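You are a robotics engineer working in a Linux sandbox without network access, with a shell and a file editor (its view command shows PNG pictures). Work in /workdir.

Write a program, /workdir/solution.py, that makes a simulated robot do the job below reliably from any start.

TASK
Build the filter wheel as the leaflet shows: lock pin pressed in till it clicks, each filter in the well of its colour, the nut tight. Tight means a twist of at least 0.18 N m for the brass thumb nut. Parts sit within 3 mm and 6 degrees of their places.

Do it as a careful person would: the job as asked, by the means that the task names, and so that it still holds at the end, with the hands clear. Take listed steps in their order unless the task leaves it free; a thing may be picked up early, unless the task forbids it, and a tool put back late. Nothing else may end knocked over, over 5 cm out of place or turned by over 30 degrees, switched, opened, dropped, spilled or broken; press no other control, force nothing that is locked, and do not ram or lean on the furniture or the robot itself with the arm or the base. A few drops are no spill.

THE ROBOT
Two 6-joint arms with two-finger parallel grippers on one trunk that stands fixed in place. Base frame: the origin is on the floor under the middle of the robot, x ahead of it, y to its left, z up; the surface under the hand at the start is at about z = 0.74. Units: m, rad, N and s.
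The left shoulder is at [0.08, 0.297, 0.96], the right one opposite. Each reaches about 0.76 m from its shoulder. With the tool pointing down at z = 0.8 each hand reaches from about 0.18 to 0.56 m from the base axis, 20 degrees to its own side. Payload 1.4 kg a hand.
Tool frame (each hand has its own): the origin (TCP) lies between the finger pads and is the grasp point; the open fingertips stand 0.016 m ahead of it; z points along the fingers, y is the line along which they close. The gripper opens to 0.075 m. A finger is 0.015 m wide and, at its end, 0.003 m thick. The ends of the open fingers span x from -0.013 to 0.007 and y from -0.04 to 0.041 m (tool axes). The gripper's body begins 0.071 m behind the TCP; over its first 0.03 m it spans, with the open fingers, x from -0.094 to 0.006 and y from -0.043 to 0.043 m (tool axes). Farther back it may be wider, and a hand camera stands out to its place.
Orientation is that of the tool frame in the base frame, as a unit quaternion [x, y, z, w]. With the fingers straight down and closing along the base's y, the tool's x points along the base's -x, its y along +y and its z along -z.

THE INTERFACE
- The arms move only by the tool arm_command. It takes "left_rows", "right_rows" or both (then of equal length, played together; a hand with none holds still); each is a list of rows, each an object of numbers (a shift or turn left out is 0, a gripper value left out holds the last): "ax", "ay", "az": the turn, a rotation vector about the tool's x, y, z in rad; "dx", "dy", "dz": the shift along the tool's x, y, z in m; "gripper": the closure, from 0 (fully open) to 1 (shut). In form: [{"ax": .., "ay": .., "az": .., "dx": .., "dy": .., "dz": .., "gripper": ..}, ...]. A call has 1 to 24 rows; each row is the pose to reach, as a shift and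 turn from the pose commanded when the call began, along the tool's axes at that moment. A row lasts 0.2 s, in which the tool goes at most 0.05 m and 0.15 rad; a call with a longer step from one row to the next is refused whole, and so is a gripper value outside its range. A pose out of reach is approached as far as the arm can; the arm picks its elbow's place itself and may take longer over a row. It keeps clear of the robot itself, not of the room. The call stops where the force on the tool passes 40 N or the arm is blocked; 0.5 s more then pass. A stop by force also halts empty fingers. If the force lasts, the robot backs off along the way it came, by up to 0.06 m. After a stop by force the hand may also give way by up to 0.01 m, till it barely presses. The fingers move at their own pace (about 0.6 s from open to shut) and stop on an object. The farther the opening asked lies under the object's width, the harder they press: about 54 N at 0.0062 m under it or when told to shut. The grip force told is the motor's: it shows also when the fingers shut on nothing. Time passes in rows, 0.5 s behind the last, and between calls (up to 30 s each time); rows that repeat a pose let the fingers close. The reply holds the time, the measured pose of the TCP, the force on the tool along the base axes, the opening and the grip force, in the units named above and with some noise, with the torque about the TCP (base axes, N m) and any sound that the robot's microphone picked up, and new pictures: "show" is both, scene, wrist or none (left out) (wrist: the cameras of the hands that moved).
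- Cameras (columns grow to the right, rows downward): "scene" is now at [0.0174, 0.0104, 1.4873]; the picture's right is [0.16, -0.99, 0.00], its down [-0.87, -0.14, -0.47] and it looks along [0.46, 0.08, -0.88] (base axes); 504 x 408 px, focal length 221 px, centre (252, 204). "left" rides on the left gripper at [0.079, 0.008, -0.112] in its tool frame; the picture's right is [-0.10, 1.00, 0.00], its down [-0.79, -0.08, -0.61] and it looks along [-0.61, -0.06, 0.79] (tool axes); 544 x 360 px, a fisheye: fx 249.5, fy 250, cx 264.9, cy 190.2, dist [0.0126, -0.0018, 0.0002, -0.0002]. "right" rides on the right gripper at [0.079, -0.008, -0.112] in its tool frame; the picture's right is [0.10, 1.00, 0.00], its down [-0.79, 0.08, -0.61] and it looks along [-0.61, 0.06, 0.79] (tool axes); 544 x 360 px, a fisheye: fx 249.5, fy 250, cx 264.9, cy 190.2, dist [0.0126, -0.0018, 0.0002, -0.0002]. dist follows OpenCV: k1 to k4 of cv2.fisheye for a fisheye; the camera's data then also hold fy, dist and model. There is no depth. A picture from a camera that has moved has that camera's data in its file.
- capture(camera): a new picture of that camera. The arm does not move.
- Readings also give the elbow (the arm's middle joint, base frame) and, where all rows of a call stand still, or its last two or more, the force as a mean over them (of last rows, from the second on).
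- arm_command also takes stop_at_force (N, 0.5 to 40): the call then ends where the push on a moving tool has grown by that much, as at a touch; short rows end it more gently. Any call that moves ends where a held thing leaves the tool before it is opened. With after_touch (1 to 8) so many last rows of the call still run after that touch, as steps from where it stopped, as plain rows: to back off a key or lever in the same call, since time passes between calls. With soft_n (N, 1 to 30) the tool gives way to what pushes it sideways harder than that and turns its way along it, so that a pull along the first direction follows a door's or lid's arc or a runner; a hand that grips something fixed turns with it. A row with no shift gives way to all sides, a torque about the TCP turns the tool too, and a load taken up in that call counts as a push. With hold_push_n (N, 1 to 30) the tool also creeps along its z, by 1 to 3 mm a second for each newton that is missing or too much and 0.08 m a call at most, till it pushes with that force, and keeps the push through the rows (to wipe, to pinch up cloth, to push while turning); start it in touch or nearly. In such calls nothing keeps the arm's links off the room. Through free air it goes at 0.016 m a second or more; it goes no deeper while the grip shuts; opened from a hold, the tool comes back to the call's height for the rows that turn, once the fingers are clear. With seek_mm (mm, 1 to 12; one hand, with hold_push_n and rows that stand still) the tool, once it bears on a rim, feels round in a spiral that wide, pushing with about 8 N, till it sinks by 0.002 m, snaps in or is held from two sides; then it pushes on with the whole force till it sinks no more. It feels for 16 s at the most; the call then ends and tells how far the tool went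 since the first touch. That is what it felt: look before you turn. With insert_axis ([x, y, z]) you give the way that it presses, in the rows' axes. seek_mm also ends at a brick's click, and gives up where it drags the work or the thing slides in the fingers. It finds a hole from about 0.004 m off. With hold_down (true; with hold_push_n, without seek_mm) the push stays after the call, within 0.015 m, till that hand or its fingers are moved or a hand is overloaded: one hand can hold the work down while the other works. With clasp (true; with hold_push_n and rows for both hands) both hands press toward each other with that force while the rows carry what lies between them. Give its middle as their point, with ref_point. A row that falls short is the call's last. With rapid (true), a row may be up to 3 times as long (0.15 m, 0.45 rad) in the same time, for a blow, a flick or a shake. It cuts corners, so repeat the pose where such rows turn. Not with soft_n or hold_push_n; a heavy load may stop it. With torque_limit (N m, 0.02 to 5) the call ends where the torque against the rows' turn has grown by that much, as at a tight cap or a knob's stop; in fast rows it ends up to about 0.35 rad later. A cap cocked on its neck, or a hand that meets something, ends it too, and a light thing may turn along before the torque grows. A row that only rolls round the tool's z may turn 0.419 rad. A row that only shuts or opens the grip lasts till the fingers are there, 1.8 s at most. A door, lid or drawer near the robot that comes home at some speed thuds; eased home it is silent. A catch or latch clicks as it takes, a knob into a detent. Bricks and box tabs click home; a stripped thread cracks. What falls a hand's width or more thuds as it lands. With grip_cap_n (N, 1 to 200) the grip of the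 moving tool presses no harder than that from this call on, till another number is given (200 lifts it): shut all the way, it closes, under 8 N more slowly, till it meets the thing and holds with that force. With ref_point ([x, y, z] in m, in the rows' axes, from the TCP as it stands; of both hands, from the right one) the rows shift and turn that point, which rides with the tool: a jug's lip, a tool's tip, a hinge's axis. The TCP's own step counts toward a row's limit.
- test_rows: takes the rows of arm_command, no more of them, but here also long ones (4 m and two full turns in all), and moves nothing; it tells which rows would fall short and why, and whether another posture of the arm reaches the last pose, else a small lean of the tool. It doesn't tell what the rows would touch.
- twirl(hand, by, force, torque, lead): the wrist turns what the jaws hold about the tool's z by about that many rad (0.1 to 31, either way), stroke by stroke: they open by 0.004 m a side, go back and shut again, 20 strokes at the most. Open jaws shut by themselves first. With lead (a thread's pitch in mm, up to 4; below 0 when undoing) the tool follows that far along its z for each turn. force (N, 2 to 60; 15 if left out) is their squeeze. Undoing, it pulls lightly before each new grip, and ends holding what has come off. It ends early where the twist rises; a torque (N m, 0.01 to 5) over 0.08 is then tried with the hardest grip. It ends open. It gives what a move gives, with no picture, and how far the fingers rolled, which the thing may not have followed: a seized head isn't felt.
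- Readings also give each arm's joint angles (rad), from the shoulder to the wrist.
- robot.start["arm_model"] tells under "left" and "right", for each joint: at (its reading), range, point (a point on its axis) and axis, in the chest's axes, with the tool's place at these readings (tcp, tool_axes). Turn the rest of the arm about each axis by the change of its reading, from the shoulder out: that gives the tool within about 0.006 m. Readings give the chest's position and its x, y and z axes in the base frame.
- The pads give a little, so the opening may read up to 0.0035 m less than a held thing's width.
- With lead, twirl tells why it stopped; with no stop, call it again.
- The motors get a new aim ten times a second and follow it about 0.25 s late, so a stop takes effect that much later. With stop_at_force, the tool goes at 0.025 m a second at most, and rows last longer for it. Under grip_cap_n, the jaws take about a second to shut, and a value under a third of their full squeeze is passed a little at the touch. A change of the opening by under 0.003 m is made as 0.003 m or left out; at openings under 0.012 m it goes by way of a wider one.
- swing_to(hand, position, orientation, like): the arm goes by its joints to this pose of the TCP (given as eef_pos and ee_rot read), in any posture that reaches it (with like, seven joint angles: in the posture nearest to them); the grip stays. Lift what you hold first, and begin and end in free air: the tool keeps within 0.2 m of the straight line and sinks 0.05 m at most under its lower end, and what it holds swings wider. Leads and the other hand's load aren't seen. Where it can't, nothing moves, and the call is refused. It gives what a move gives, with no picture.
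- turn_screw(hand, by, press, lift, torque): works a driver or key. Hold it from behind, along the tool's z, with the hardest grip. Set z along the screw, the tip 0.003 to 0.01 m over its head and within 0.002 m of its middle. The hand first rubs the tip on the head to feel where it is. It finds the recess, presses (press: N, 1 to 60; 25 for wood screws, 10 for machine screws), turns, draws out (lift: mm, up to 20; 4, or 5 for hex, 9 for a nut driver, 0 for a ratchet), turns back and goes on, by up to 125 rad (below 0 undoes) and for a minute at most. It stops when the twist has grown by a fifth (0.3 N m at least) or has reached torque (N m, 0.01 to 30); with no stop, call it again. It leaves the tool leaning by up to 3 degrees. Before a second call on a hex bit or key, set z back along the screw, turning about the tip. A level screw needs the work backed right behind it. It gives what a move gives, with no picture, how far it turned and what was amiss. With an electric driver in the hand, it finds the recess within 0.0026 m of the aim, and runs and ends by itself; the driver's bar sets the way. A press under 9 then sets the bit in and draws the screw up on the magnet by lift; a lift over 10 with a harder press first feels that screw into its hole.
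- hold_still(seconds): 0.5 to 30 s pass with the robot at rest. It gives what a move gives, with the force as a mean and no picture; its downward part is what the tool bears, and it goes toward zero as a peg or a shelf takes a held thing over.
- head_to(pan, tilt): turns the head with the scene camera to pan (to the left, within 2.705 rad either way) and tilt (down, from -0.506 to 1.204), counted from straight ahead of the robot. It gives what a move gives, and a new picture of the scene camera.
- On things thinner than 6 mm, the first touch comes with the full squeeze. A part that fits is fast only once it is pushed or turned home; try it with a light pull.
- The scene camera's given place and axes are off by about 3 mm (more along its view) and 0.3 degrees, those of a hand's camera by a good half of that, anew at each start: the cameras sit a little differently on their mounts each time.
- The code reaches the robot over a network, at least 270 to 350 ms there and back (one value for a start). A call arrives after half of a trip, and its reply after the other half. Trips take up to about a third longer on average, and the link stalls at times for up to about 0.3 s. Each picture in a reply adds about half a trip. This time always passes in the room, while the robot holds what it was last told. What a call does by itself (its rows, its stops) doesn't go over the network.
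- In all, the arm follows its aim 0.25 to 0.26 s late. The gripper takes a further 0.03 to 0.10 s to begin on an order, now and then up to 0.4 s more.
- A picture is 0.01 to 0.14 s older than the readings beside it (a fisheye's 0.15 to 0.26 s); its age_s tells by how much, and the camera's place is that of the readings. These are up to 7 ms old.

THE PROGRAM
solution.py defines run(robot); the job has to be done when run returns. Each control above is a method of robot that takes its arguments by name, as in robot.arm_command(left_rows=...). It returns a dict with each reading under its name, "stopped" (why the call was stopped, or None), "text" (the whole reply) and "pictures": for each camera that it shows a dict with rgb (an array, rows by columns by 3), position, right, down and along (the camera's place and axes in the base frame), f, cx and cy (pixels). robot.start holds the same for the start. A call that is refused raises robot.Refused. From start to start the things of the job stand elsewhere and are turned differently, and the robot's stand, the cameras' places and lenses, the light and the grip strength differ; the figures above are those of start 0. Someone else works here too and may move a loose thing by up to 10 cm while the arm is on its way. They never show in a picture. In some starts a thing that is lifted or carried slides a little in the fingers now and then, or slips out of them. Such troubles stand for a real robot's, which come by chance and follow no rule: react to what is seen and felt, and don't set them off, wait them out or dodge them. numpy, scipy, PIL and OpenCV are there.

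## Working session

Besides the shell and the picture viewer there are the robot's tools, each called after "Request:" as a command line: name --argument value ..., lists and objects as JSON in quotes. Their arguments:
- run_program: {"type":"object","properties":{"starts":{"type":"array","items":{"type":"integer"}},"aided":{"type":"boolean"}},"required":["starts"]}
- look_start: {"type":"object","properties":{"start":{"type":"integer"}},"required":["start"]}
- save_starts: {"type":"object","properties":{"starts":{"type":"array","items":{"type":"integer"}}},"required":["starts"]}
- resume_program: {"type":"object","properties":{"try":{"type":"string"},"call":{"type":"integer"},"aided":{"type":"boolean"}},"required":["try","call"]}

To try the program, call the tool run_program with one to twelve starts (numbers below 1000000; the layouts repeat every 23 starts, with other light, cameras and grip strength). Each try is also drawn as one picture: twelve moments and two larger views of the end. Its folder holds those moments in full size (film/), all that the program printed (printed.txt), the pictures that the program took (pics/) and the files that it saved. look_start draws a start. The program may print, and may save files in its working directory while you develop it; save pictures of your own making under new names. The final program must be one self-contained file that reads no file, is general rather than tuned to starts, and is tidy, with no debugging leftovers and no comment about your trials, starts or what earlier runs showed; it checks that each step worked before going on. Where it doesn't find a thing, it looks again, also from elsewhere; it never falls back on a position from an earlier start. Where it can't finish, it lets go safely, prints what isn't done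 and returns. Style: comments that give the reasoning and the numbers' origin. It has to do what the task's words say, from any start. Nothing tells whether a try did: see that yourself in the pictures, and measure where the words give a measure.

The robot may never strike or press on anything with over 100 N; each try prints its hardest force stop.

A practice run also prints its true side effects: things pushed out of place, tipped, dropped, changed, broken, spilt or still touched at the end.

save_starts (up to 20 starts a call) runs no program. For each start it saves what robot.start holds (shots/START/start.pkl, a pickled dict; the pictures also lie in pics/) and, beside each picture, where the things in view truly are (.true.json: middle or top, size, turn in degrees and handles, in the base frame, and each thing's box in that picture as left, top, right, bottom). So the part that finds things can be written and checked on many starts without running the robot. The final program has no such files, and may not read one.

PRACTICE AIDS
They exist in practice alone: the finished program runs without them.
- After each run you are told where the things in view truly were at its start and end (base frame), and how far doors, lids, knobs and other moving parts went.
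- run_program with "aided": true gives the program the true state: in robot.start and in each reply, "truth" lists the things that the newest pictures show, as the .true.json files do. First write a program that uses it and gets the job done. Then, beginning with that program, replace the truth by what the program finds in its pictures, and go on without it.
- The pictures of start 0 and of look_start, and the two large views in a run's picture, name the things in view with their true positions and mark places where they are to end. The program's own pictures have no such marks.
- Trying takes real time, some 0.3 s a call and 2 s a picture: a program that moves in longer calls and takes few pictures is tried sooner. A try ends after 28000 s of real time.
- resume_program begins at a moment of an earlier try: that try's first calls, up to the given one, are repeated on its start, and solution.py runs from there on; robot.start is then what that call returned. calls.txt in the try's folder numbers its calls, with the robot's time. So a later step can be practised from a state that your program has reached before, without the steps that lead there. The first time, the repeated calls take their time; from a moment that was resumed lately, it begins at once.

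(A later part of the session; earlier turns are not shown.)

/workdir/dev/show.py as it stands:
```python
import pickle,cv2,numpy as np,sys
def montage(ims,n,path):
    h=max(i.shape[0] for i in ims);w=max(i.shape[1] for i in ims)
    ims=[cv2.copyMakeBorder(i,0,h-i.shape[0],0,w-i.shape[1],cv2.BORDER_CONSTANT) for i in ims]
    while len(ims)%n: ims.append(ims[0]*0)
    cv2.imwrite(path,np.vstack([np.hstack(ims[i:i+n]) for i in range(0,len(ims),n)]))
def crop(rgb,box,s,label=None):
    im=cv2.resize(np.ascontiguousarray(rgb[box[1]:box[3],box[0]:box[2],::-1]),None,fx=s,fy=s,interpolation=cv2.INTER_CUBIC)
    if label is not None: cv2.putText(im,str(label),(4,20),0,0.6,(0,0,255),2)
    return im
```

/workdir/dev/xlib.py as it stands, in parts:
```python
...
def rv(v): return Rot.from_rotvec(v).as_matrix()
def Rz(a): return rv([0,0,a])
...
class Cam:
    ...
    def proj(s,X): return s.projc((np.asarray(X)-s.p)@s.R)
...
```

View /workdir/tmp/a.png

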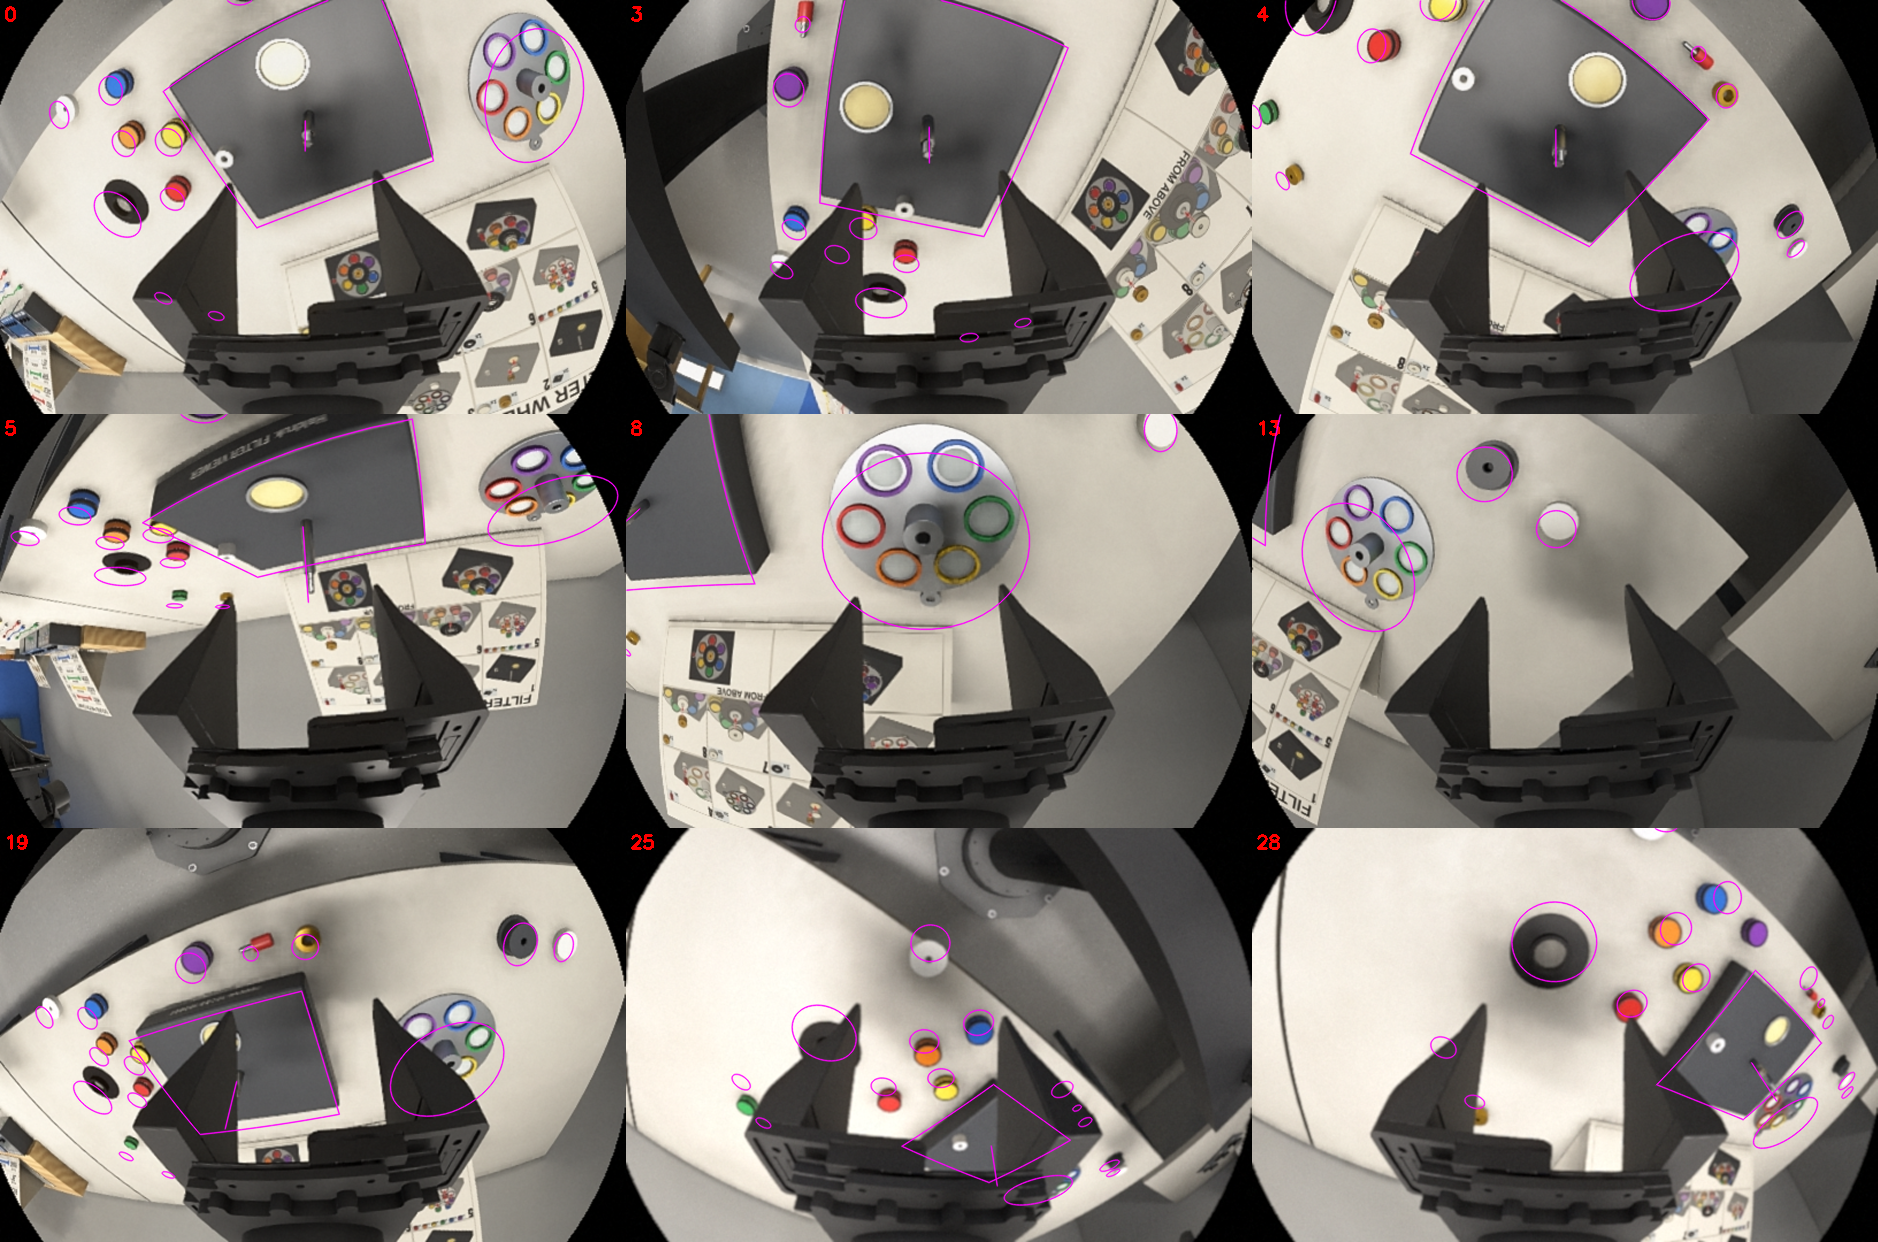

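```bash
cd /workdir; cat > dev/edge.py <<'E'
import numpy as np, cv2
from xlib import *
def prep(rgb):
    return rgb.astype(np.float32)
def sample(img,uv):
    sh=uv.shape[:-1]; m=uv.reshape(-1,2).astype(np.float32); n=len(m); w=1024; pad=(-n)%w
    m=np.vstack([m,np.zeros((pad,2),np.float32)]).reshape(-1,w,2)
    o=cv2.remap(img,m,None,cv2.INTER_CUBIC,borderMode=cv2.BORDER_REPLICATE)
    return o.reshape(-1,*img.shape[2:])[:n].reshape(*sh,*img.shape[2:])
def find_edges(img,uv,n,rng,sig=None):
    s=np.arange(-rng-1,rng+1.01,0.25); t=np.c_[-n[:,1],n[:,0]]
    P=sum(sample(img,uv[:,None]+k*t[:,None]+s[None,:,None]*n[:,None]) for k in (-1,0,1))/3
    g=np.linalg.norm(P[:,4:]-P[:,:-4],axis=-1); s=s[2:-2]
    pk=np.zeros(g.shape,bool); pk[:,1:-1]=(g[:,1:-1]>=g[:,:-2])&(g[:,1:-1]>g[:,2:])
    sc=np.where(pk,g*np.exp(-0.5*(s/(sig or rng*0.7))**2),0); k=np.clip(sc.argmax(1),1,len(s)-2); i=np.arange(len(k))
    a,b,c=g[i,k-1],g[i,k],g[i,k+1]
    return s[k]+0.25*np.clip(0.5*(a-c)/(a-2*b+c-1e-9),-1,1), np.where(sc.max(1)>0,b,0)
def circle(c,r,n=36,a0=0,a1=2*np.pi):
    a=a0+(np.arange(n)+.5)/n*(a1-a0)
    return np.c_[c[0]+r*np.cos(a),c[1]+r*np.sin(a),np.full(n,c[2])],np.c_[-np.sin(a),np.cos(a),0*a]
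def line(p,q,n=20):
    p=np.array(p,float);q=np.array(q,float); s=(np.arange(n)+.5)/n
    return p+s[:,None]*(q-p),np.tile((q-p)/np.linalg.norm(q-p),(n,1))
def sides(c,r,z0,z1,eye,n=8):
    d=np.array(eye[:2])-c[:2]; a=np.arctan2(d[1],d[0]); b=np.arccos(min(1,r/np.linalg.norm(d)))
    return cat([line((c[0]+r*np.cos(x),c[1]+r*np.sin(x),z0),(c[0]+r*np.cos(x),c[1]+r*np.sin(x),z1),n) for x in (a-b,a+b)])
def near(c,r,eye,n=14,half=1.3,far=False):
    a=np.arctan2(eye[1]-c[1],eye[0]-c[0])+(np.pi if far else 0)
    return circle(c,r,n,a-half,a+half)
def cat(L): return np.vstack([l[0] for l in L]),np.vstack([l[1] for l in L])
def hand_mask(rgbs):
    m=np.max([r.max(2) for r in rgbs],0)
    m=cv2.dilate((cv2.medianBlur(m,3)<110).astype(np.uint8),np.ones((7,7)))
    m[:3]=1;m[-3:]=1;m[:,:3]=1;m[:,-3:]=1
    return m
E
cat > tmp/ba.py <<'E'
import sys; sys.path.insert(0,'dev')
from show import *
from edge import *
from scipy.optimize import least_squares
import copy
D=pickle.load(open('runs/005_start0/log.pkl','rb'));L=D['log']
T={t['name']:t for t in D['truth']}
mask={h:hand_mask([l['pic']['rgb'] for l in L if l['hand']==h]) for h in('left','right')}
cv2.imwrite('tmp/mask.png',np.hstack([mask['left'],mask['right']])*255)
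G=dict(h0=0.030,wy=-0.052,wro=0.023,wri=0.019,wh=0.002,sx=0.09,sr=0.008,sh=0.014,sri=0.003,
 tx=0.512,ty=0.3835,tyaw=np.radians(8),dr=0.077,dh=0.004,wr=0.052,ro=0.020,ri=0.0165,rh=0.008,hr=0.013,hi=0.005,tb=0.09,tbi=0.003,tbo=0.009)
for n,t in T.items():
    if 'cell' in n and 'purple' not in n or n in('opal diffuser','keeper ring','brass collar'):
        G[n+'x']=t['centre'][0];G[n+'y']=t['centre'][1]
G['cr']=0.014;G['kh']=0.003
def model(G,eye,level):
    out=[]
    P=np.array([0.46,0.138,0.74]);R=Rz(-np.pi/2); e=(eye-P)@R
    C=np.array([[1,1],[1,-1],[-1,-1],[-1,1],[1,1]])*[.102,.088]; M=[]
    for k in range(4):
        mid=(C[k]+C[k+1])/2; vis=np.dot(e[:2]-mid,mid)>0
        M.append(line([*C[k],0 if vis else G['h0']],[*C[k+1],0 if vis else G['h0']],30))
    if level>0:
        M+=[circle([0,G['wy'],G['h0']+G['wh']],G['wro']),circle([G['sx'],0,G['h0']+G['sh']],G['sr'],16),circle([G['sx'],0,G['h0']+G['sh']],G['sri'],8)]
    X,Tn=cat(M); out.append((X@R.T+P,Tn@R.T))
    P=np.array([G['tx'],G['ty'],0.74]);R=Rz(G['tyaw']); e=(eye-P)@R
    M=[near([0,0,0],G['dr'],e,20),near([0,0,G['dh']],G['dr'],e,20,far=True)]
    if level>0:
        for k in range(6):
            a=np.pi/6+k*np.pi/3; c=np.array([G['wr']*np.cos(a),G['wr']*np.sin(a),G['rh']])
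            M+=[near(c,G['ro'],e,10,far=True),near(c,G['ri'],e,10),near([c[0],c[1],G['dh']],G['ro'],e,10),near([c[0],c[1],G['dh']],G['ri'],e,10,far=True)]
        M+=[circle([0,0,.034],G['hr'],20),circle([0,0,.034],G['hi'],12),circle([G['tb'],0,G['dh']],G['tbi'],8),circle([G['tb'],0,G['dh']],G['tbo'],10,-1.5,1.5)]
    X,Tn=cat(M); out.append((X@R.T+P,Tn@R.T))
    for n in T:
        if n+'x' in G:
            c=np.array([G[n+'x'],G[n+'y'],T[n]['foot_top_z'][1]]); r=T[n]['size'][0]/2
            if 'keeper' in n: c[2]=0.74+G['kh']
            out+=[near(c,r,eye,10,far=True),near([c[0],c[1],0.74],r,eye,10)]
    return cat(out)
def cam(l,x):
    c=Cam(l['pic']); p=np.array(l['read'][l['hand']+'_eef_pos']); dR=rv(x[3:])
    c.R=dR@c.R; c.p=p+dR@(c.p-p)+x[:3]; return c
def measure(l,x,G,level,rng):
    c=cam(l,x); X,Tn=model(G,c.p,level); uv=c.proj(X); t=c.proj(X+1e-4*Tn)-uv; t/=np.linalg.norm(t,axis=1)[:,None]; n=np.c_[-t[:,1],t[:,0]]
    ok=(uv>0).all(1)&(uv[:,0]<543)&(uv[:,1]<359); iu=np.clip(uv,0,[543,359]).astype(int); ok&=mask[l['hand']][iu[:,1],iu[:,0]]==0
    ok&=np.linalg.norm(X-c.p,axis=1)<0.45
    s,g=find_edges(prep(l['pic']['rgb']),uv,n,rng); ok&=g>10
    return ok,(uv+s[:,None]*n)[ok],n[ok],c.p.copy()
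def res(l,x,G,level,m):
    return ((cam(l,x).proj(model(G,m[3],level)[0][m[0]])-m[1])*m[2]).sum(1)
if __name__=='__main__':
    views=list(range(13))+[13,16,19,21,23]
    X={}
    for i in views:
        x=np.zeros(6)
        for rng in (14,10,7,4,3):
            m=measure(L[i],x,G,0,rng)
            x=least_squares(lambda x:np.r_[res(L[i],x,G,0,m),x[:3]/.003,x[3:]/.03],x,loss='cauchy',f_scale=rng/4).x
        X[i]=x
    keys=list(G)
    for it,rng in enumerate((5,4,3,2.5,2,1.5,1.5)):
        ms={i:measure(L[i],X[i],G,1,rng) for i in views}
        for _ in range(2):
            H=np.zeros((len(keys)+6*len(views),)*2);b=np.zeros(len(H))
            for vi,i in enumerate(views):
                r=res(L[i],X[i],G,1,ms[i]);Jm=np.zeros((len(r),len(H)))
                for k,key in enumerate(keys):
                    G2=dict(G);G2[key]+=1e-5;Jm[:,k]=(res(L[i],X[i],G2,1,ms[i])-r)/1e-5
                for k in range(6):
                    x=X[i].copy();x[k]+=1e-5;Jm[:,len(keys)+6*vi+k]=(res(L[i],x,G,1,ms[i])-r)/1e-5
                w=1/(1+(r/(rng/4))**2);H+=Jm.T@(Jm*w[:,None]);b-=Jm.T@(w*r)
            d=np.linalg.solve(H+np.eye(len(H))*1e3,b)
            for k,key in enumerate(keys):G[key]+=d[k]
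            for vi,i in enumerate(views):X[i]=X[i]+d[len(keys)+6*vi:][:6]
    print({k:round(float(v*1e3),2) for k,v in G.items()})
    for i in views:
        r=res(L[i],X[i],G,1,ms[i]); print(i,len(r),np.round(np.median(abs(r)),2),np.round(X[i][:3]*1e3,1),np.round(np.degrees(X[i][3:]),2),L[i]['read']['left_joint angles'])
    pickle.dump((G,X),open('tmp/ba.pkl','wb'))
    ims=[]
    for i in (1,5,9,12):
        s=3;im=crop(L[i]['pic']['rgb'],(110,0,420,240),s,i);c=cam(L[i],X[i])
        for u in (c.proj(model(G,c.p,1)[0])-[110,0]+.5)*s-.5: cv2.circle(im,tuple(np.round(u*16).astype(int)),16,(255,0,255),-1,cv2.LINE_AA,4)
        ims.append(im)
    montage(ims,2,'tmp/a.png')
E
time python3 tmp/ba.py
```

```text
{'h0': 38.58, 'wy': -52.03, 'wro': 22.81, 'wri': 19.0, 'wh': 0.28, 'sx': 89.51, 'sr': 7.97, 'sh': 10.93, 'sri': 2.69, 'tx': 513.7, 'ty': 387.8, 'tyaw': 135.08, 'dr': 79.32, 'dh': 4.34, 'wr': 53.14, 'ro': 20.87, 'ri': 16.8, 'rh': 8.18, 'hr': 15.23, 'hi': 5.17, 'tb': 90.25, 'tbi': 1.04, 'tbo': 9.94, 'opal diffuserx': 387.2, 'opal diffusery': 562.49, 'brass collarx': 337.0, 'brass collary': 253.58, 'red filter cellx': 480.54, 'red filter celly': -51.95, 'orange filter cellx': 389.51, 'orange filter celly': -60.12, 'yellow filter cellx': 419.22, 'yellow filter celly': -6.09, 'green filter cellx': 626.0, 'green filter celly': -212.0, 'blue filter cellx': 331.22, 'blue filter celly': -32.27, 'keeper ringx': 460.92, 'keeper ringy': -153.62, 'cr': 14.0, 'kh': 2.43}
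0 573 0.22 [0.4 1.  9.3] [-1.54 -0.6   0.04] [0.38, 0.883, 0.0, 0.824, 1.436, 1.569, 0.038]
1 550 0.23 [0.5 1.3 8.6] [-1.63 -0.56 -0.  ] [0.38, 0.881, 0.0, 0.963, 1.295, 1.569, 0.037]
2 557 0.25 [-5.   2.4  9.6] [-1.28 -1.14 -0.5 ] [0.387, 0.337, 0.0, 1.738, 0.723, 1.585, 0.038]
3 204 0.27 [2.3 0.9 7.9] [-1.75 -0.12  0.03] [0.452, 0.796, 0.0, 1.052, 1.285, 1.573, -0.759]
4 268 0.33 [-0.7 -0.1 10.1] [-1.27 -0.46 -0.1 ] [0.302, 0.77, 0.0, 1.119, 1.258, 1.571, 0.99]
5 496 0.36 [-7.1  2.3  8.8] [-0.67 -0.99 -0.93] [0.407, -0.058, 0.0, 2.485, -0.059, 1.614, 0.049]
6 207 0.37 [0.3 3.7 9.3] [-1.22  0.44 -0.97] [0.56, 0.609, 0.0, 1.562, 0.613, 1.588, 0.037]
7 524 0.23 [-1.6  0.   8.1] [-1.55 -0.88 -0.12] [0.442, 0.621, 0.0, 1.429, 1.091, 1.576, -0.082]
8 387 0.16 [-1.6  7.3 10.2] [-1.14 -1.62 -0.04] [-0.187, 0.78, 0.0, 1.216, 0.962, 1.573, -0.012]
9 372 0.21 [-1.5  8.1  9.8] [-1.48 -1.31 -0.2 ] [-0.187, 0.862, 0.0, 1.243, 0.855, 1.573, -0.012]
10 403 0.22 [1.4 9.8 9.1] [-1.93 -1.51 -0.01] [-0.18, 0.866, 0.0, 1.196, 0.997, 1.422, -1.037]
11 329 0.17 [-0.9  2.5  9.6] [-1.42 -1.39 -0.41] [-0.185, 0.86, 0.0, 1.206, 0.967, 1.7, 0.848]
12 366 0.27 [-4.9  4.8 10. ] [-1.04 -1.18 -0.99] [-0.183, 0.419, 0.0, 2.066, 0.047, 1.567, -0.003]
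13 362 0.17 [-2.4 11.8  8.7] [-1.55 -2.28 -0.22] [-0.66, 0.784, 0.0, 1.065, 1.286, 1.571, 0.0]
16 334 0.29 [-5.7  4.7  7.6] [-0.69 -2.98  1.05] [-0.51, 0.539, 0.0, 1.457, 1.145, 1.569, 0.002]
19 350 0.24 [-5.   2.7  9.1] [-1.69 -1.82  0.03] [0.168, 0.265, 0.0, 1.866, 1.016, 1.569, -0.002]
21 461 0.29 [-4.8  1.   8.5] [-1.67 -1.46 -0.04] [0.346, 0.279, 0.0, 1.843, 1.018, 1.567, 0.0]
23 455 0.28 [-4.4  0.   7.4] [-1.57 -1.02 -0.09] [0.538, 0.36, 0.0, 1.742, 1.045, 1.569, -0.003]
real	0m26.387s
user	0m46.800s
sys	0m0.171s
```

View /workdir/tmp/a.png

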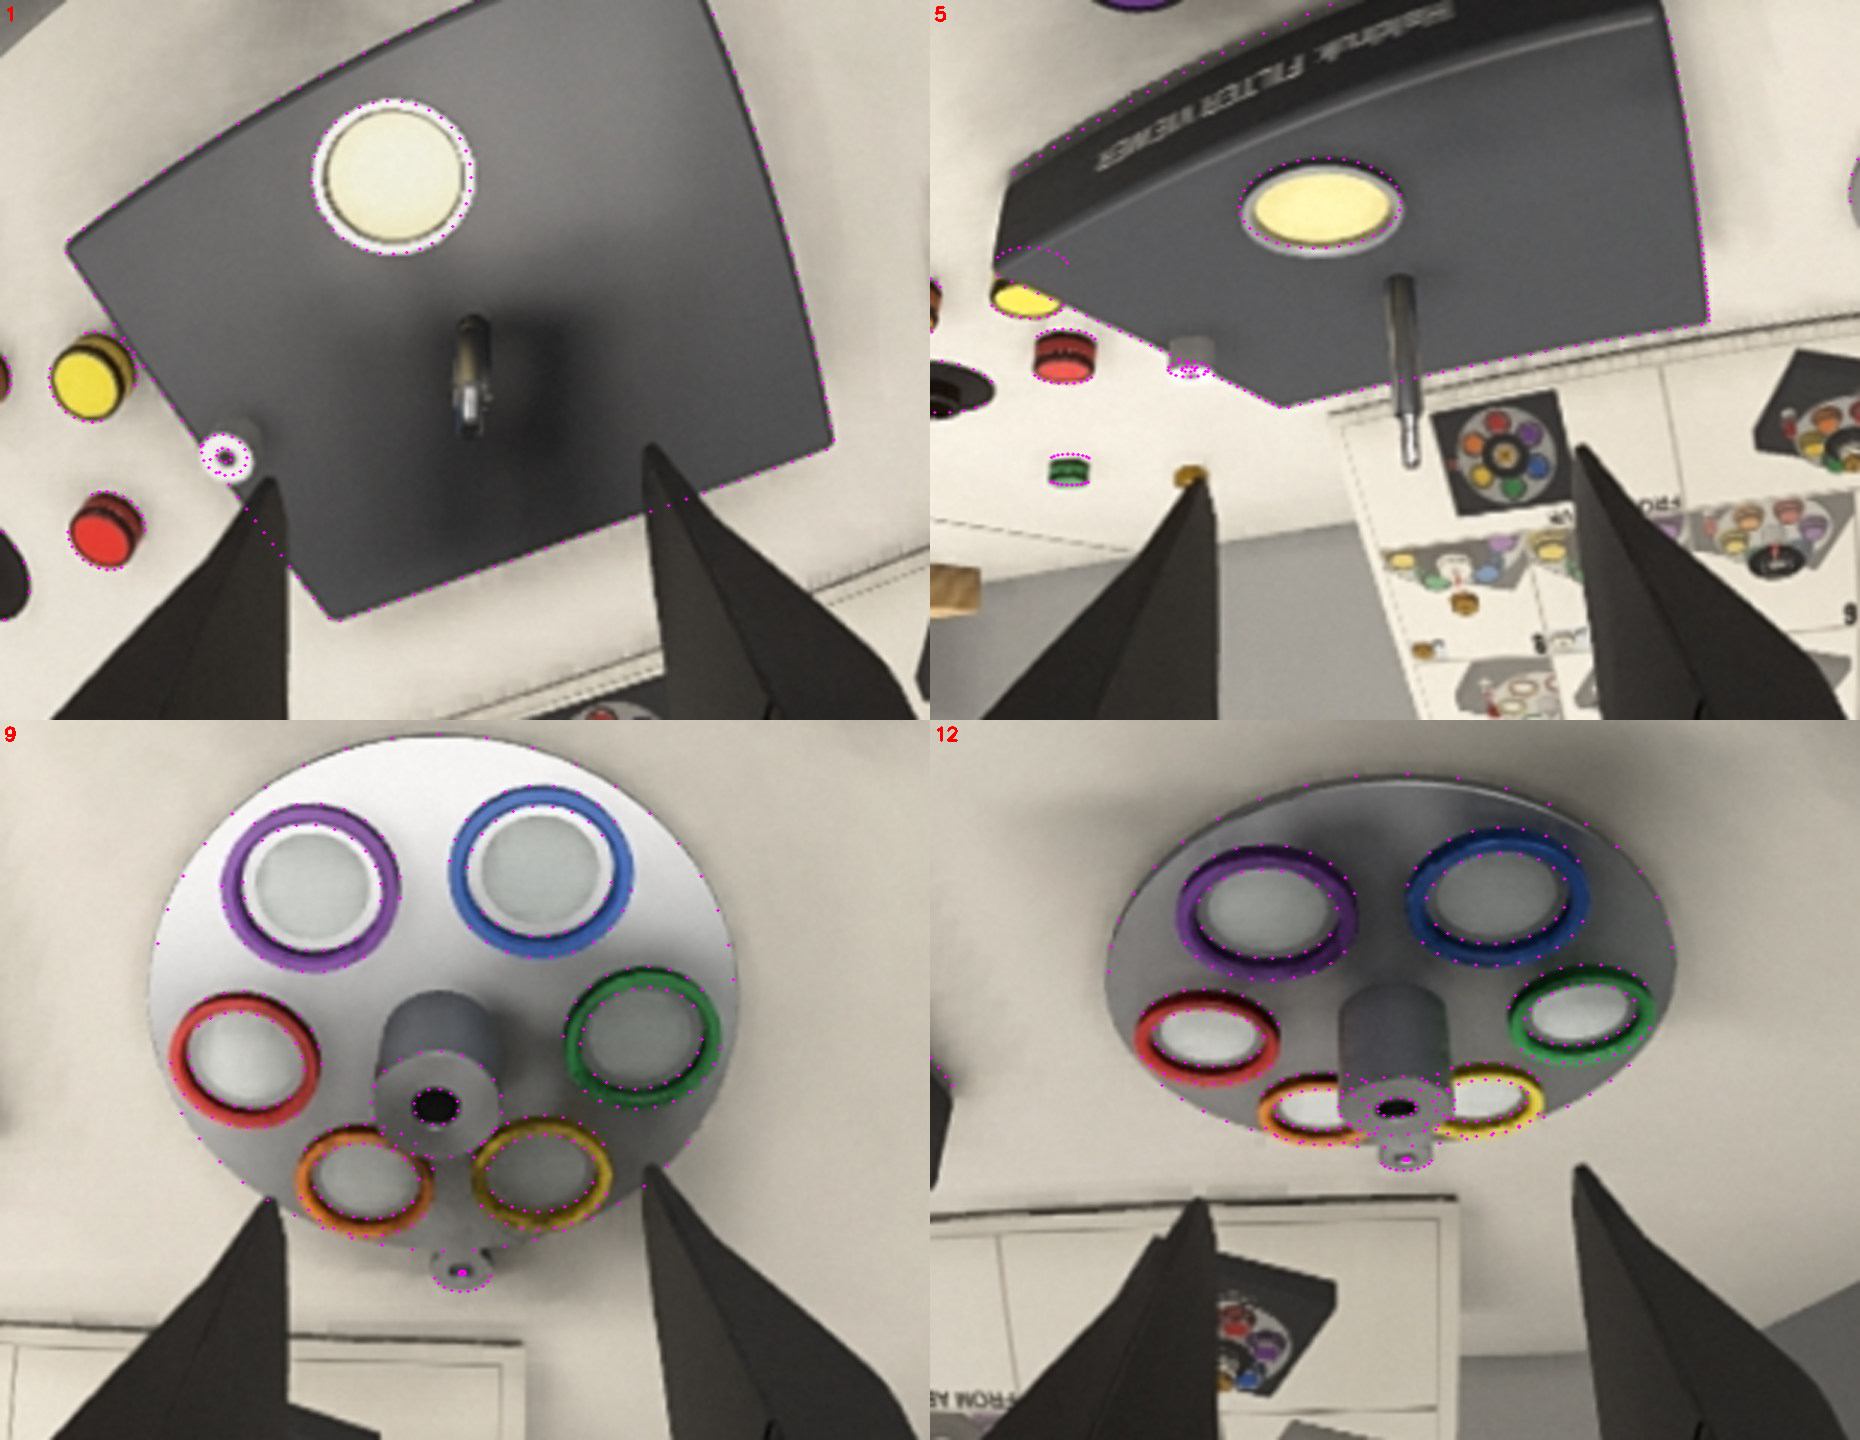

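```bash
cd /workdir; python3 - <<'E'
s=open('tmp/ba.py').read()
s=s.replace("G['cr']=0.014;G['kh']=0.003","G['kh']=0.003;G.update(lx=.1015,ly=.0875,lz=0.001,h0=0.036,sh=.013,wh=0.003,hr=.015,tbi=.003,tbo=.01,tbh=.005,tb=.089,sx=.089,pr=.004,ph=.084,pr2=.003,cr=.016,hh=.034);G0=dict(G)")
s=s.replace("*[.102,.088]","*[G['lx'],G['ly']]").replace("0 if vis else","G['lz'] if vis else")
s=s.replace("circle([0,G['wy'],G['h0']+G['wh']],G['wro'])","circle([0,G['wy'],G['h0']+G['wh']],G['wro']),near([0,G['wy'],G['h0']+G['wh']],G['wri'],e),sides(np.zeros(3),G['pr'],.04,.082,e,12),sides(np.zeros(3),G['pr2'],.09,.1,e,4)")
s=s.replace("circle([G['tb'],0,G['dh']],G['tbi'],8),circle([G['tb'],0,G['dh']],G['tbo']","circle([G['tb'],0,G['tbh']],G['tbi'],8),circle([G['tb'],0,G['tbh']],G['tbo']").replace("[0,0,.034]","[0,0,G['hh']]")
s=s.replace("r=T[n]['size'][0]/2","r=G['cr'] if 'cell' in n else T[n]['size'][0]/2")
s=s.replace("            d=np.linalg.solve","""            for k,key in enumerate(keys):
                if ' ' in key: H[k,k]+=1e8; b[k]-=1e8*(G[key]-G0[key])
            d=np.linalg.solve""")
s=s.replace("list(range(13))+[13,16,19,21,23]","list(range(13))+[13,16,19,21,23,25,28,33]").replace("['left_joint angles']","[L[i]['hand']+'_joint angles']")
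s=s.replace("(5,4,3,2.5,2,1.5,1.5)","(5,4,4,3,3,2.5,2,1.5,1.5)")
s=s.replace("for i in (1,5,9,12):","for i in (5,6):")
open('tmp/ba.py','w').write(s)
E
export OMP_NUM_THREADS=1; time python3 tmp/ba.py
```

```text
{'h0': 37.89, 'wy': -51.74, 'wro': 22.45, 'wri': 22.5, 'wh': 2.94, 'sx': 87.19, 'sr': 9.13, 'sh': 13.29, 'sri': 2.83, 'tx': 512.81, 'ty': 383.92, 'tyaw': 132.07, 'dr': 77.63, 'dh': 5.87, 'wr': 52.12, 'ro': 20.7, 'ri': 16.12, 'rh': 7.91, 'hr': 14.96, 'hi': 5.0, 'tb': 87.52, 'tbi': 0.1, 'tbo': 10.25, 'opal diffuserx': 388.99, 'opal diffusery': 555.03, 'brass collarx': 339.96, 'brass collary': 251.99, 'red filter cellx': 479.01, 'red filter celly': -48.01, 'orange filter cellx': 390.01, 'orange filter celly': -55.99, 'yellow filter cellx': 419.03, 'yellow filter celly': -3.99, 'green filter cellx': 626.0, 'green filter celly': -212.0, 'blue filter cellx': 333.04, 'blue filter celly': -28.98, 'keeper ringx': 460.03, 'keeper ringy': -148.0, 'kh': 0.78, 'lx': 100.55, 'ly': 86.86, 'lz': 2.35, 'tbh': 6.26, 'pr': 4.22, 'ph': 84.0, 'pr2': 1.19, 'cr': 14.84, 'hh': 35.04}
0 620 0.25 [ 1.1 -0.8  5.1] [-1.22 -0.61  0.01] [0.38, 0.883, 0.0, 0.824, 1.436, 1.569, 0.038]
1 605 0.29 [ 1.  -0.8  4.9] [-1.19 -0.66  0.01] [0.38, 0.881, 0.0, 0.963, 1.295, 1.569, 0.037]
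2 611 0.25 [-2.2 -0.2  6.4] [-0.83 -0.93 -0.36] [0.387, 0.337, 0.0, 1.738, 0.723, 1.585, 0.038]
3 250 0.16 [ 2.7 -1.7  4.6] [-1.23 -0.02 -0.02] [0.452, 0.796, 0.0, 1.052, 1.285, 1.573, -0.759]
4 323 0.4 [-1.5 -1.9  5.8] [-0.73 -1.09 -0.17] [0.302, 0.77, 0.0, 1.119, 1.258, 1.571, 0.99]
5 556 0.32 [-5.6  0.5  6.6] [-0.41 -1.1  -0.97] [0.407, -0.058, 0.0, 2.485, -0.059, 1.614, 0.049]
6 248 0.24 [-0.4  2.   5.3] [-0.76 -0.41 -0.51] [0.56, 0.609, 0.0, 1.562, 0.613, 1.588, 0.037]
7 569 0.32 [ 0.1 -2.2  4.5] [-1.18 -0.95 -0.04] [0.442, 0.621, 0.0, 1.429, 1.091, 1.576, -0.082]
8 394 0.21 [-1.   4.   6.9] [-1.35 -1.92 -0.27] [-0.187, 0.78, 0.0, 1.216, 0.962, 1.573, -0.012]
9 365 0.3 [-0.8  4.5  7.2] [-1.62 -1.65 -0.45] [-0.187, 0.862, 0.0, 1.243, 0.855, 1.573, -0.012]
10 443 0.29 [1.5 3.6 6.8] [-1.51 -1.57 -0.14] [-0.18, 0.866, 0.0, 1.196, 0.997, 1.422, -1.037]
11 327 0.3 [-1.2  0.3  7.2] [-1.52 -1.67 -0.58] [-0.185, 0.86, 0.0, 1.206, 0.967, 1.7, 0.848]
12 356 0.49 [-4.6  0.7 10.7] [-0.76 -1.   -1.16] [-0.183, 0.419, 0.0, 2.066, 0.047, 1.567, -0.003]
13 369 0.24 [0.1 6.6 3.5] [-1.89 -2.53 -0.37] [-0.66, 0.784, 0.0, 1.065, 1.286, 1.571, 0.0]
16 356 0.23 [-1.4  2.1  6.4] [-0.86 -2.47  0.42] [-0.51, 0.539, 0.0, 1.457, 1.145, 1.569, 0.002]
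19 367 0.23 [-1.3 -0.1  5.3] [-1.53 -1.78  0.04] [0.168, 0.265, 0.0, 1.866, 1.016, 1.569, -0.002]
21 522 0.24 [-1.  -2.2  5.1] [-1.33 -1.35  0.1 ] [0.346, 0.279, 0.0, 1.843, 1.018, 1.567, 0.0]
23 502 0.23 [-0.3 -2.1  3.8] [-1.23 -0.85  0.08] [0.538, 0.36, 0.0, 1.742, 1.045, 1.569, -0.003]
25 139 0.19 [-2.1 -7.2 -1.6] [-0.09  4.32 -3.07] [0.627, 0.321, 0.0, 1.785, 1.03, 1.569, -0.002]
28 251 0.22 [-2.7 -3.5  0.3] [ 0.73  4.09 -2.57] [0.365, 0.85, 0.0, 0.942, 1.342, 1.564, -0.009]
33 89 0.19 [ -3.3 -10.1 -10. ] [ 3.9   3.66 -0.14] [0.148, 0.623, 0.0, 1.468, 0.525, 1.569, -0.003]
real	0m44.115s
user	0m43.967s
sys	0m0.096s
```

View /workdir/tmp/a.png

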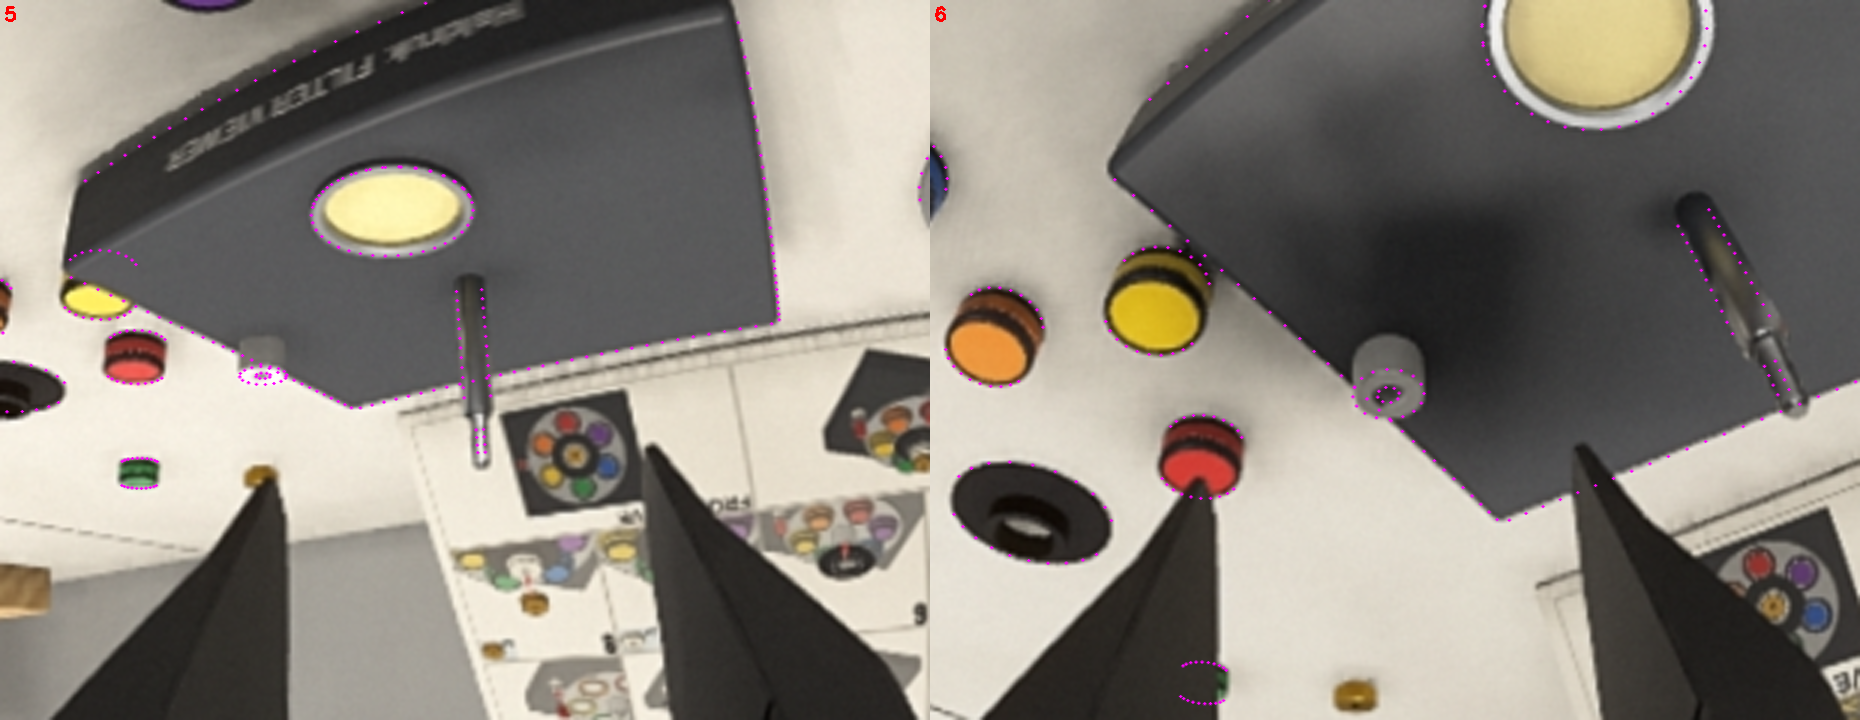

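```bash
cd /workdir; python3 - <<'E'
import sys; sys.path.insert(0,'dev')
from show import *
D=pickle.load(open('runs/005_start0/log.pkl','rb'));L=D['log']
np.set_printoptions(linewidth=200)
for i,r,c0,c1 in [(1,140,362,382),(1,100,366,386),(29,140,205,222),(29,150,205,222)]:
    print(L[i]['pic']['rgb'][r,c0:c1,1])
r=L[29]['pic']['rgb']; print(r[120:130,300:330,1].std(), r[60:70,260:270].std((0,1)))
montage([crop(L[i]['pic']['rgb'],b,9,i) for i,b in [(31,(245,115,315,185)),(32,(240,135,310,205)),(34,(235,105,305,175)),(24,(230,80,300,150)),(6,(110,90,180,160)),(6,(350,60,420,145))]],3,'tmp/a.png')
E
sed -i 's/return rgb.astype(np.float32)/return (255*(rgb\/255.)**2.2).astype(np.float32)/' dev/edge.py; sed -i 's/ok&=g>10/ok\&=g>4/' tmp/ba.py; cp tmp/a.png tmp/b.png; export OMP_NUM_THREADS=1; python3 tmp/ba.py | cut -c1-1000
```

```text
[81 80 80 79 80 79 78 79 81 80 79 78 79 78 79 79 79 81 80 80]
[ 87  88  88  88  86  86  87  88  88  81  62  68 156 180 178 176 176 175 176 176]
[149 146 144 141 141 140 135 120  91  54  31  29  30  32  32  30  32]
[124 122 118 116 115 110  94  64  31  22  24  25  25  23  19  18  15]
60.307384014452715 [1.2990766  1.44121477 1.47224319]
{'h0': 38.02, 'wy': -51.83, 'wro': 21.98, 'wri': 22.03, 'wh': 2.95, 'sx': 87.14, 'sr': 8.82, 'sh': 13.0, 'sri': 3.2, 'tx': 512.97, 'ty': 383.61, 'tyaw': 131.9, 'dr': 77.87, 'dh': 4.55, 'wr': 52.06, 'ro': 20.53, 'ri': 16.37, 'rh': 8.98, 'hr': 14.79, 'hi': 5.48, 'tb': 91.8, 'tbi': 4.31, 'tbo': 5.18, 'opal diffuserx': 389.0, 'opal diffusery': 555.02, 'brass collarx': 339.96, 'brass collary': 251.98, 'red filter cellx': 479.02, 'red filter celly': -48.04, 'orange filter cellx': 390.0, 'orange filter celly': -56.0, 'yellow filter cellx': 419.03, 'yellow filter celly': -3.98, 'green filter cellx': 626.0, 'green filter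 celly': -212.0, 'blue filter cellx': 333.04, 'blue filter celly': -28.99, 'keeper ringx': 460.01, 'keeper ringy': -147.98, 'kh': 2.36, 'lx': 100.68, 'ly': 86.85, 'lz': -0.47, 'tbh': 6.8, 'pr': 3.85, 'ph': 84.0, 'pr2': 0.98, 'cr': 15.29, 'hh': 34.47}
0 623 0.19 [1.9 0.4 4.8] [-1.49 -0.41 -0.1 ] [0.38, 0.883, 0.0, 0.824, 1.436, 1.569, 0.038]
1 598 0.21 [1.6 0.5 4.6] [-1.52 -0.47 -0.13] [0.38, 0.881, 0.0, 0.963, 1.295, 1.569, 0.037]
2 609 0.29 [-1.7  0.3  6.3] [-0.98 -0.73 -0.48] [0.387, 0.337, 0.0, 1.738, 0.723, 1.585, 0.038]
3 245 0.19 [ 2.2 -1.6  4.1] [-1.34 -0.19  0.06] [0.452, 0.796, 0.0, 1.052, 1.285, 1.573, -0.759]
4 325 0.43 [-0.5 -1.1  5.7] [-1.   -0.72 -0.31] [0.302, 0.77, 0.0, 1.119, 1.258, 1.571, 0.99]
5 550 0.3 [-4.9  0.5  6.4] [-0.49 -1.03 -0.93] [0.407, -0.058, 0.0, 2.485, -0.059, 1.614, 0.049]
6 247 0.22 [-0.3  2.5  5.5] [-0.91 -0.35 -0.6 ] [0.56, 0.609, 0.0, 1.562, 0.613, 1.588, 0.037]
7 568 0.31 [ 0.6 -2.2  4.5] [-1.19 -0.7  -0.09] [0.442, 0.621, 0.0, 1.429, 1.091, 1.576, -0.082]
8 389 0.16 [0.1 3.7 6.7] [-1.38 -1.44 -0.29] [-0.187, 0.78, 0.0, 1.216, 0.962, 1.573, -0.012]
9 372 0.19 [-0.   4.   6.7] [-1.48 -1.33 -0.36] [-0.187, 0.862, 0.0, 1.243, 0.855, 1.573, -0.012]
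10 438 0.22 [2.  3.1 6.4] [-1.54 -1.42 -0.2 ] [-0.18, 0.866, 0.0, 1.196, 0.997, 1.422, -1.037]
11 321 0.19 [-0.4  0.2  6.6] [-1.57 -1.29 -0.59] [-0.185, 0.86, 0.0, 1.206, 0.967, 1.7, 0.848]
12 368 0.25 [-2.7  0.9  7.9] [-0.92 -1.48 -1.11] [-0.183, 0.419, 0.0, 2.066, 0.047, 1.567, -0.003]
13 372 0.18 [0.9 4.5 5.2] [-1.32 -2.2  -0.25] [-0.66, 0.784, 0.0, 1.065, 1.286, 1.571, 0.0]
16 365 0.25 [0.5 2.7 5.7] [-1.19 -2.09  0.31] [-0.51, 0.539, 0.0, 1.457, 1.145, 1.569, 0.002]
19 364 0.26 [-0.1  0.6  5.2] [-1.68 -1.49 -0.04] [0.168, 0.265, 0.0, 1.866, 1.016, 1.569, -0.002]
21 526 0.31 [-0.4 -2.   4.9] [-1.4  -1.24  0.05] [0.346, 0.279, 0.0, 1.843, 1.018, 1.567, 0.0]
23 511 0.27 [ 0.4 -1.7  3.9] [-1.33 -0.65  0.01] [0.538, 0.36, 0.0, 1.742, 1.045, 1.569, -0.003]
25 140 0.19 [-2.7 -5.3 -1.7] [-0.58  4.07 -3.32] [0.627, 0.321, 0.0, 1.785, 1.03, 1.569, -0.002]
28 249 0.3 [-1.9 -2.4  0.4] [ 0.39  4.31 -2.54] [0.365, 0.85, 0.0, 0.942, 1.342, 1.564, -0.009]
33 88 0.11 [-3.9 -7.9 -8.8] [ 3.13  3.74 -0.64] [0.148, 0.623, 0.0, 1.468, 0.525, 1.569, -0.003]
```

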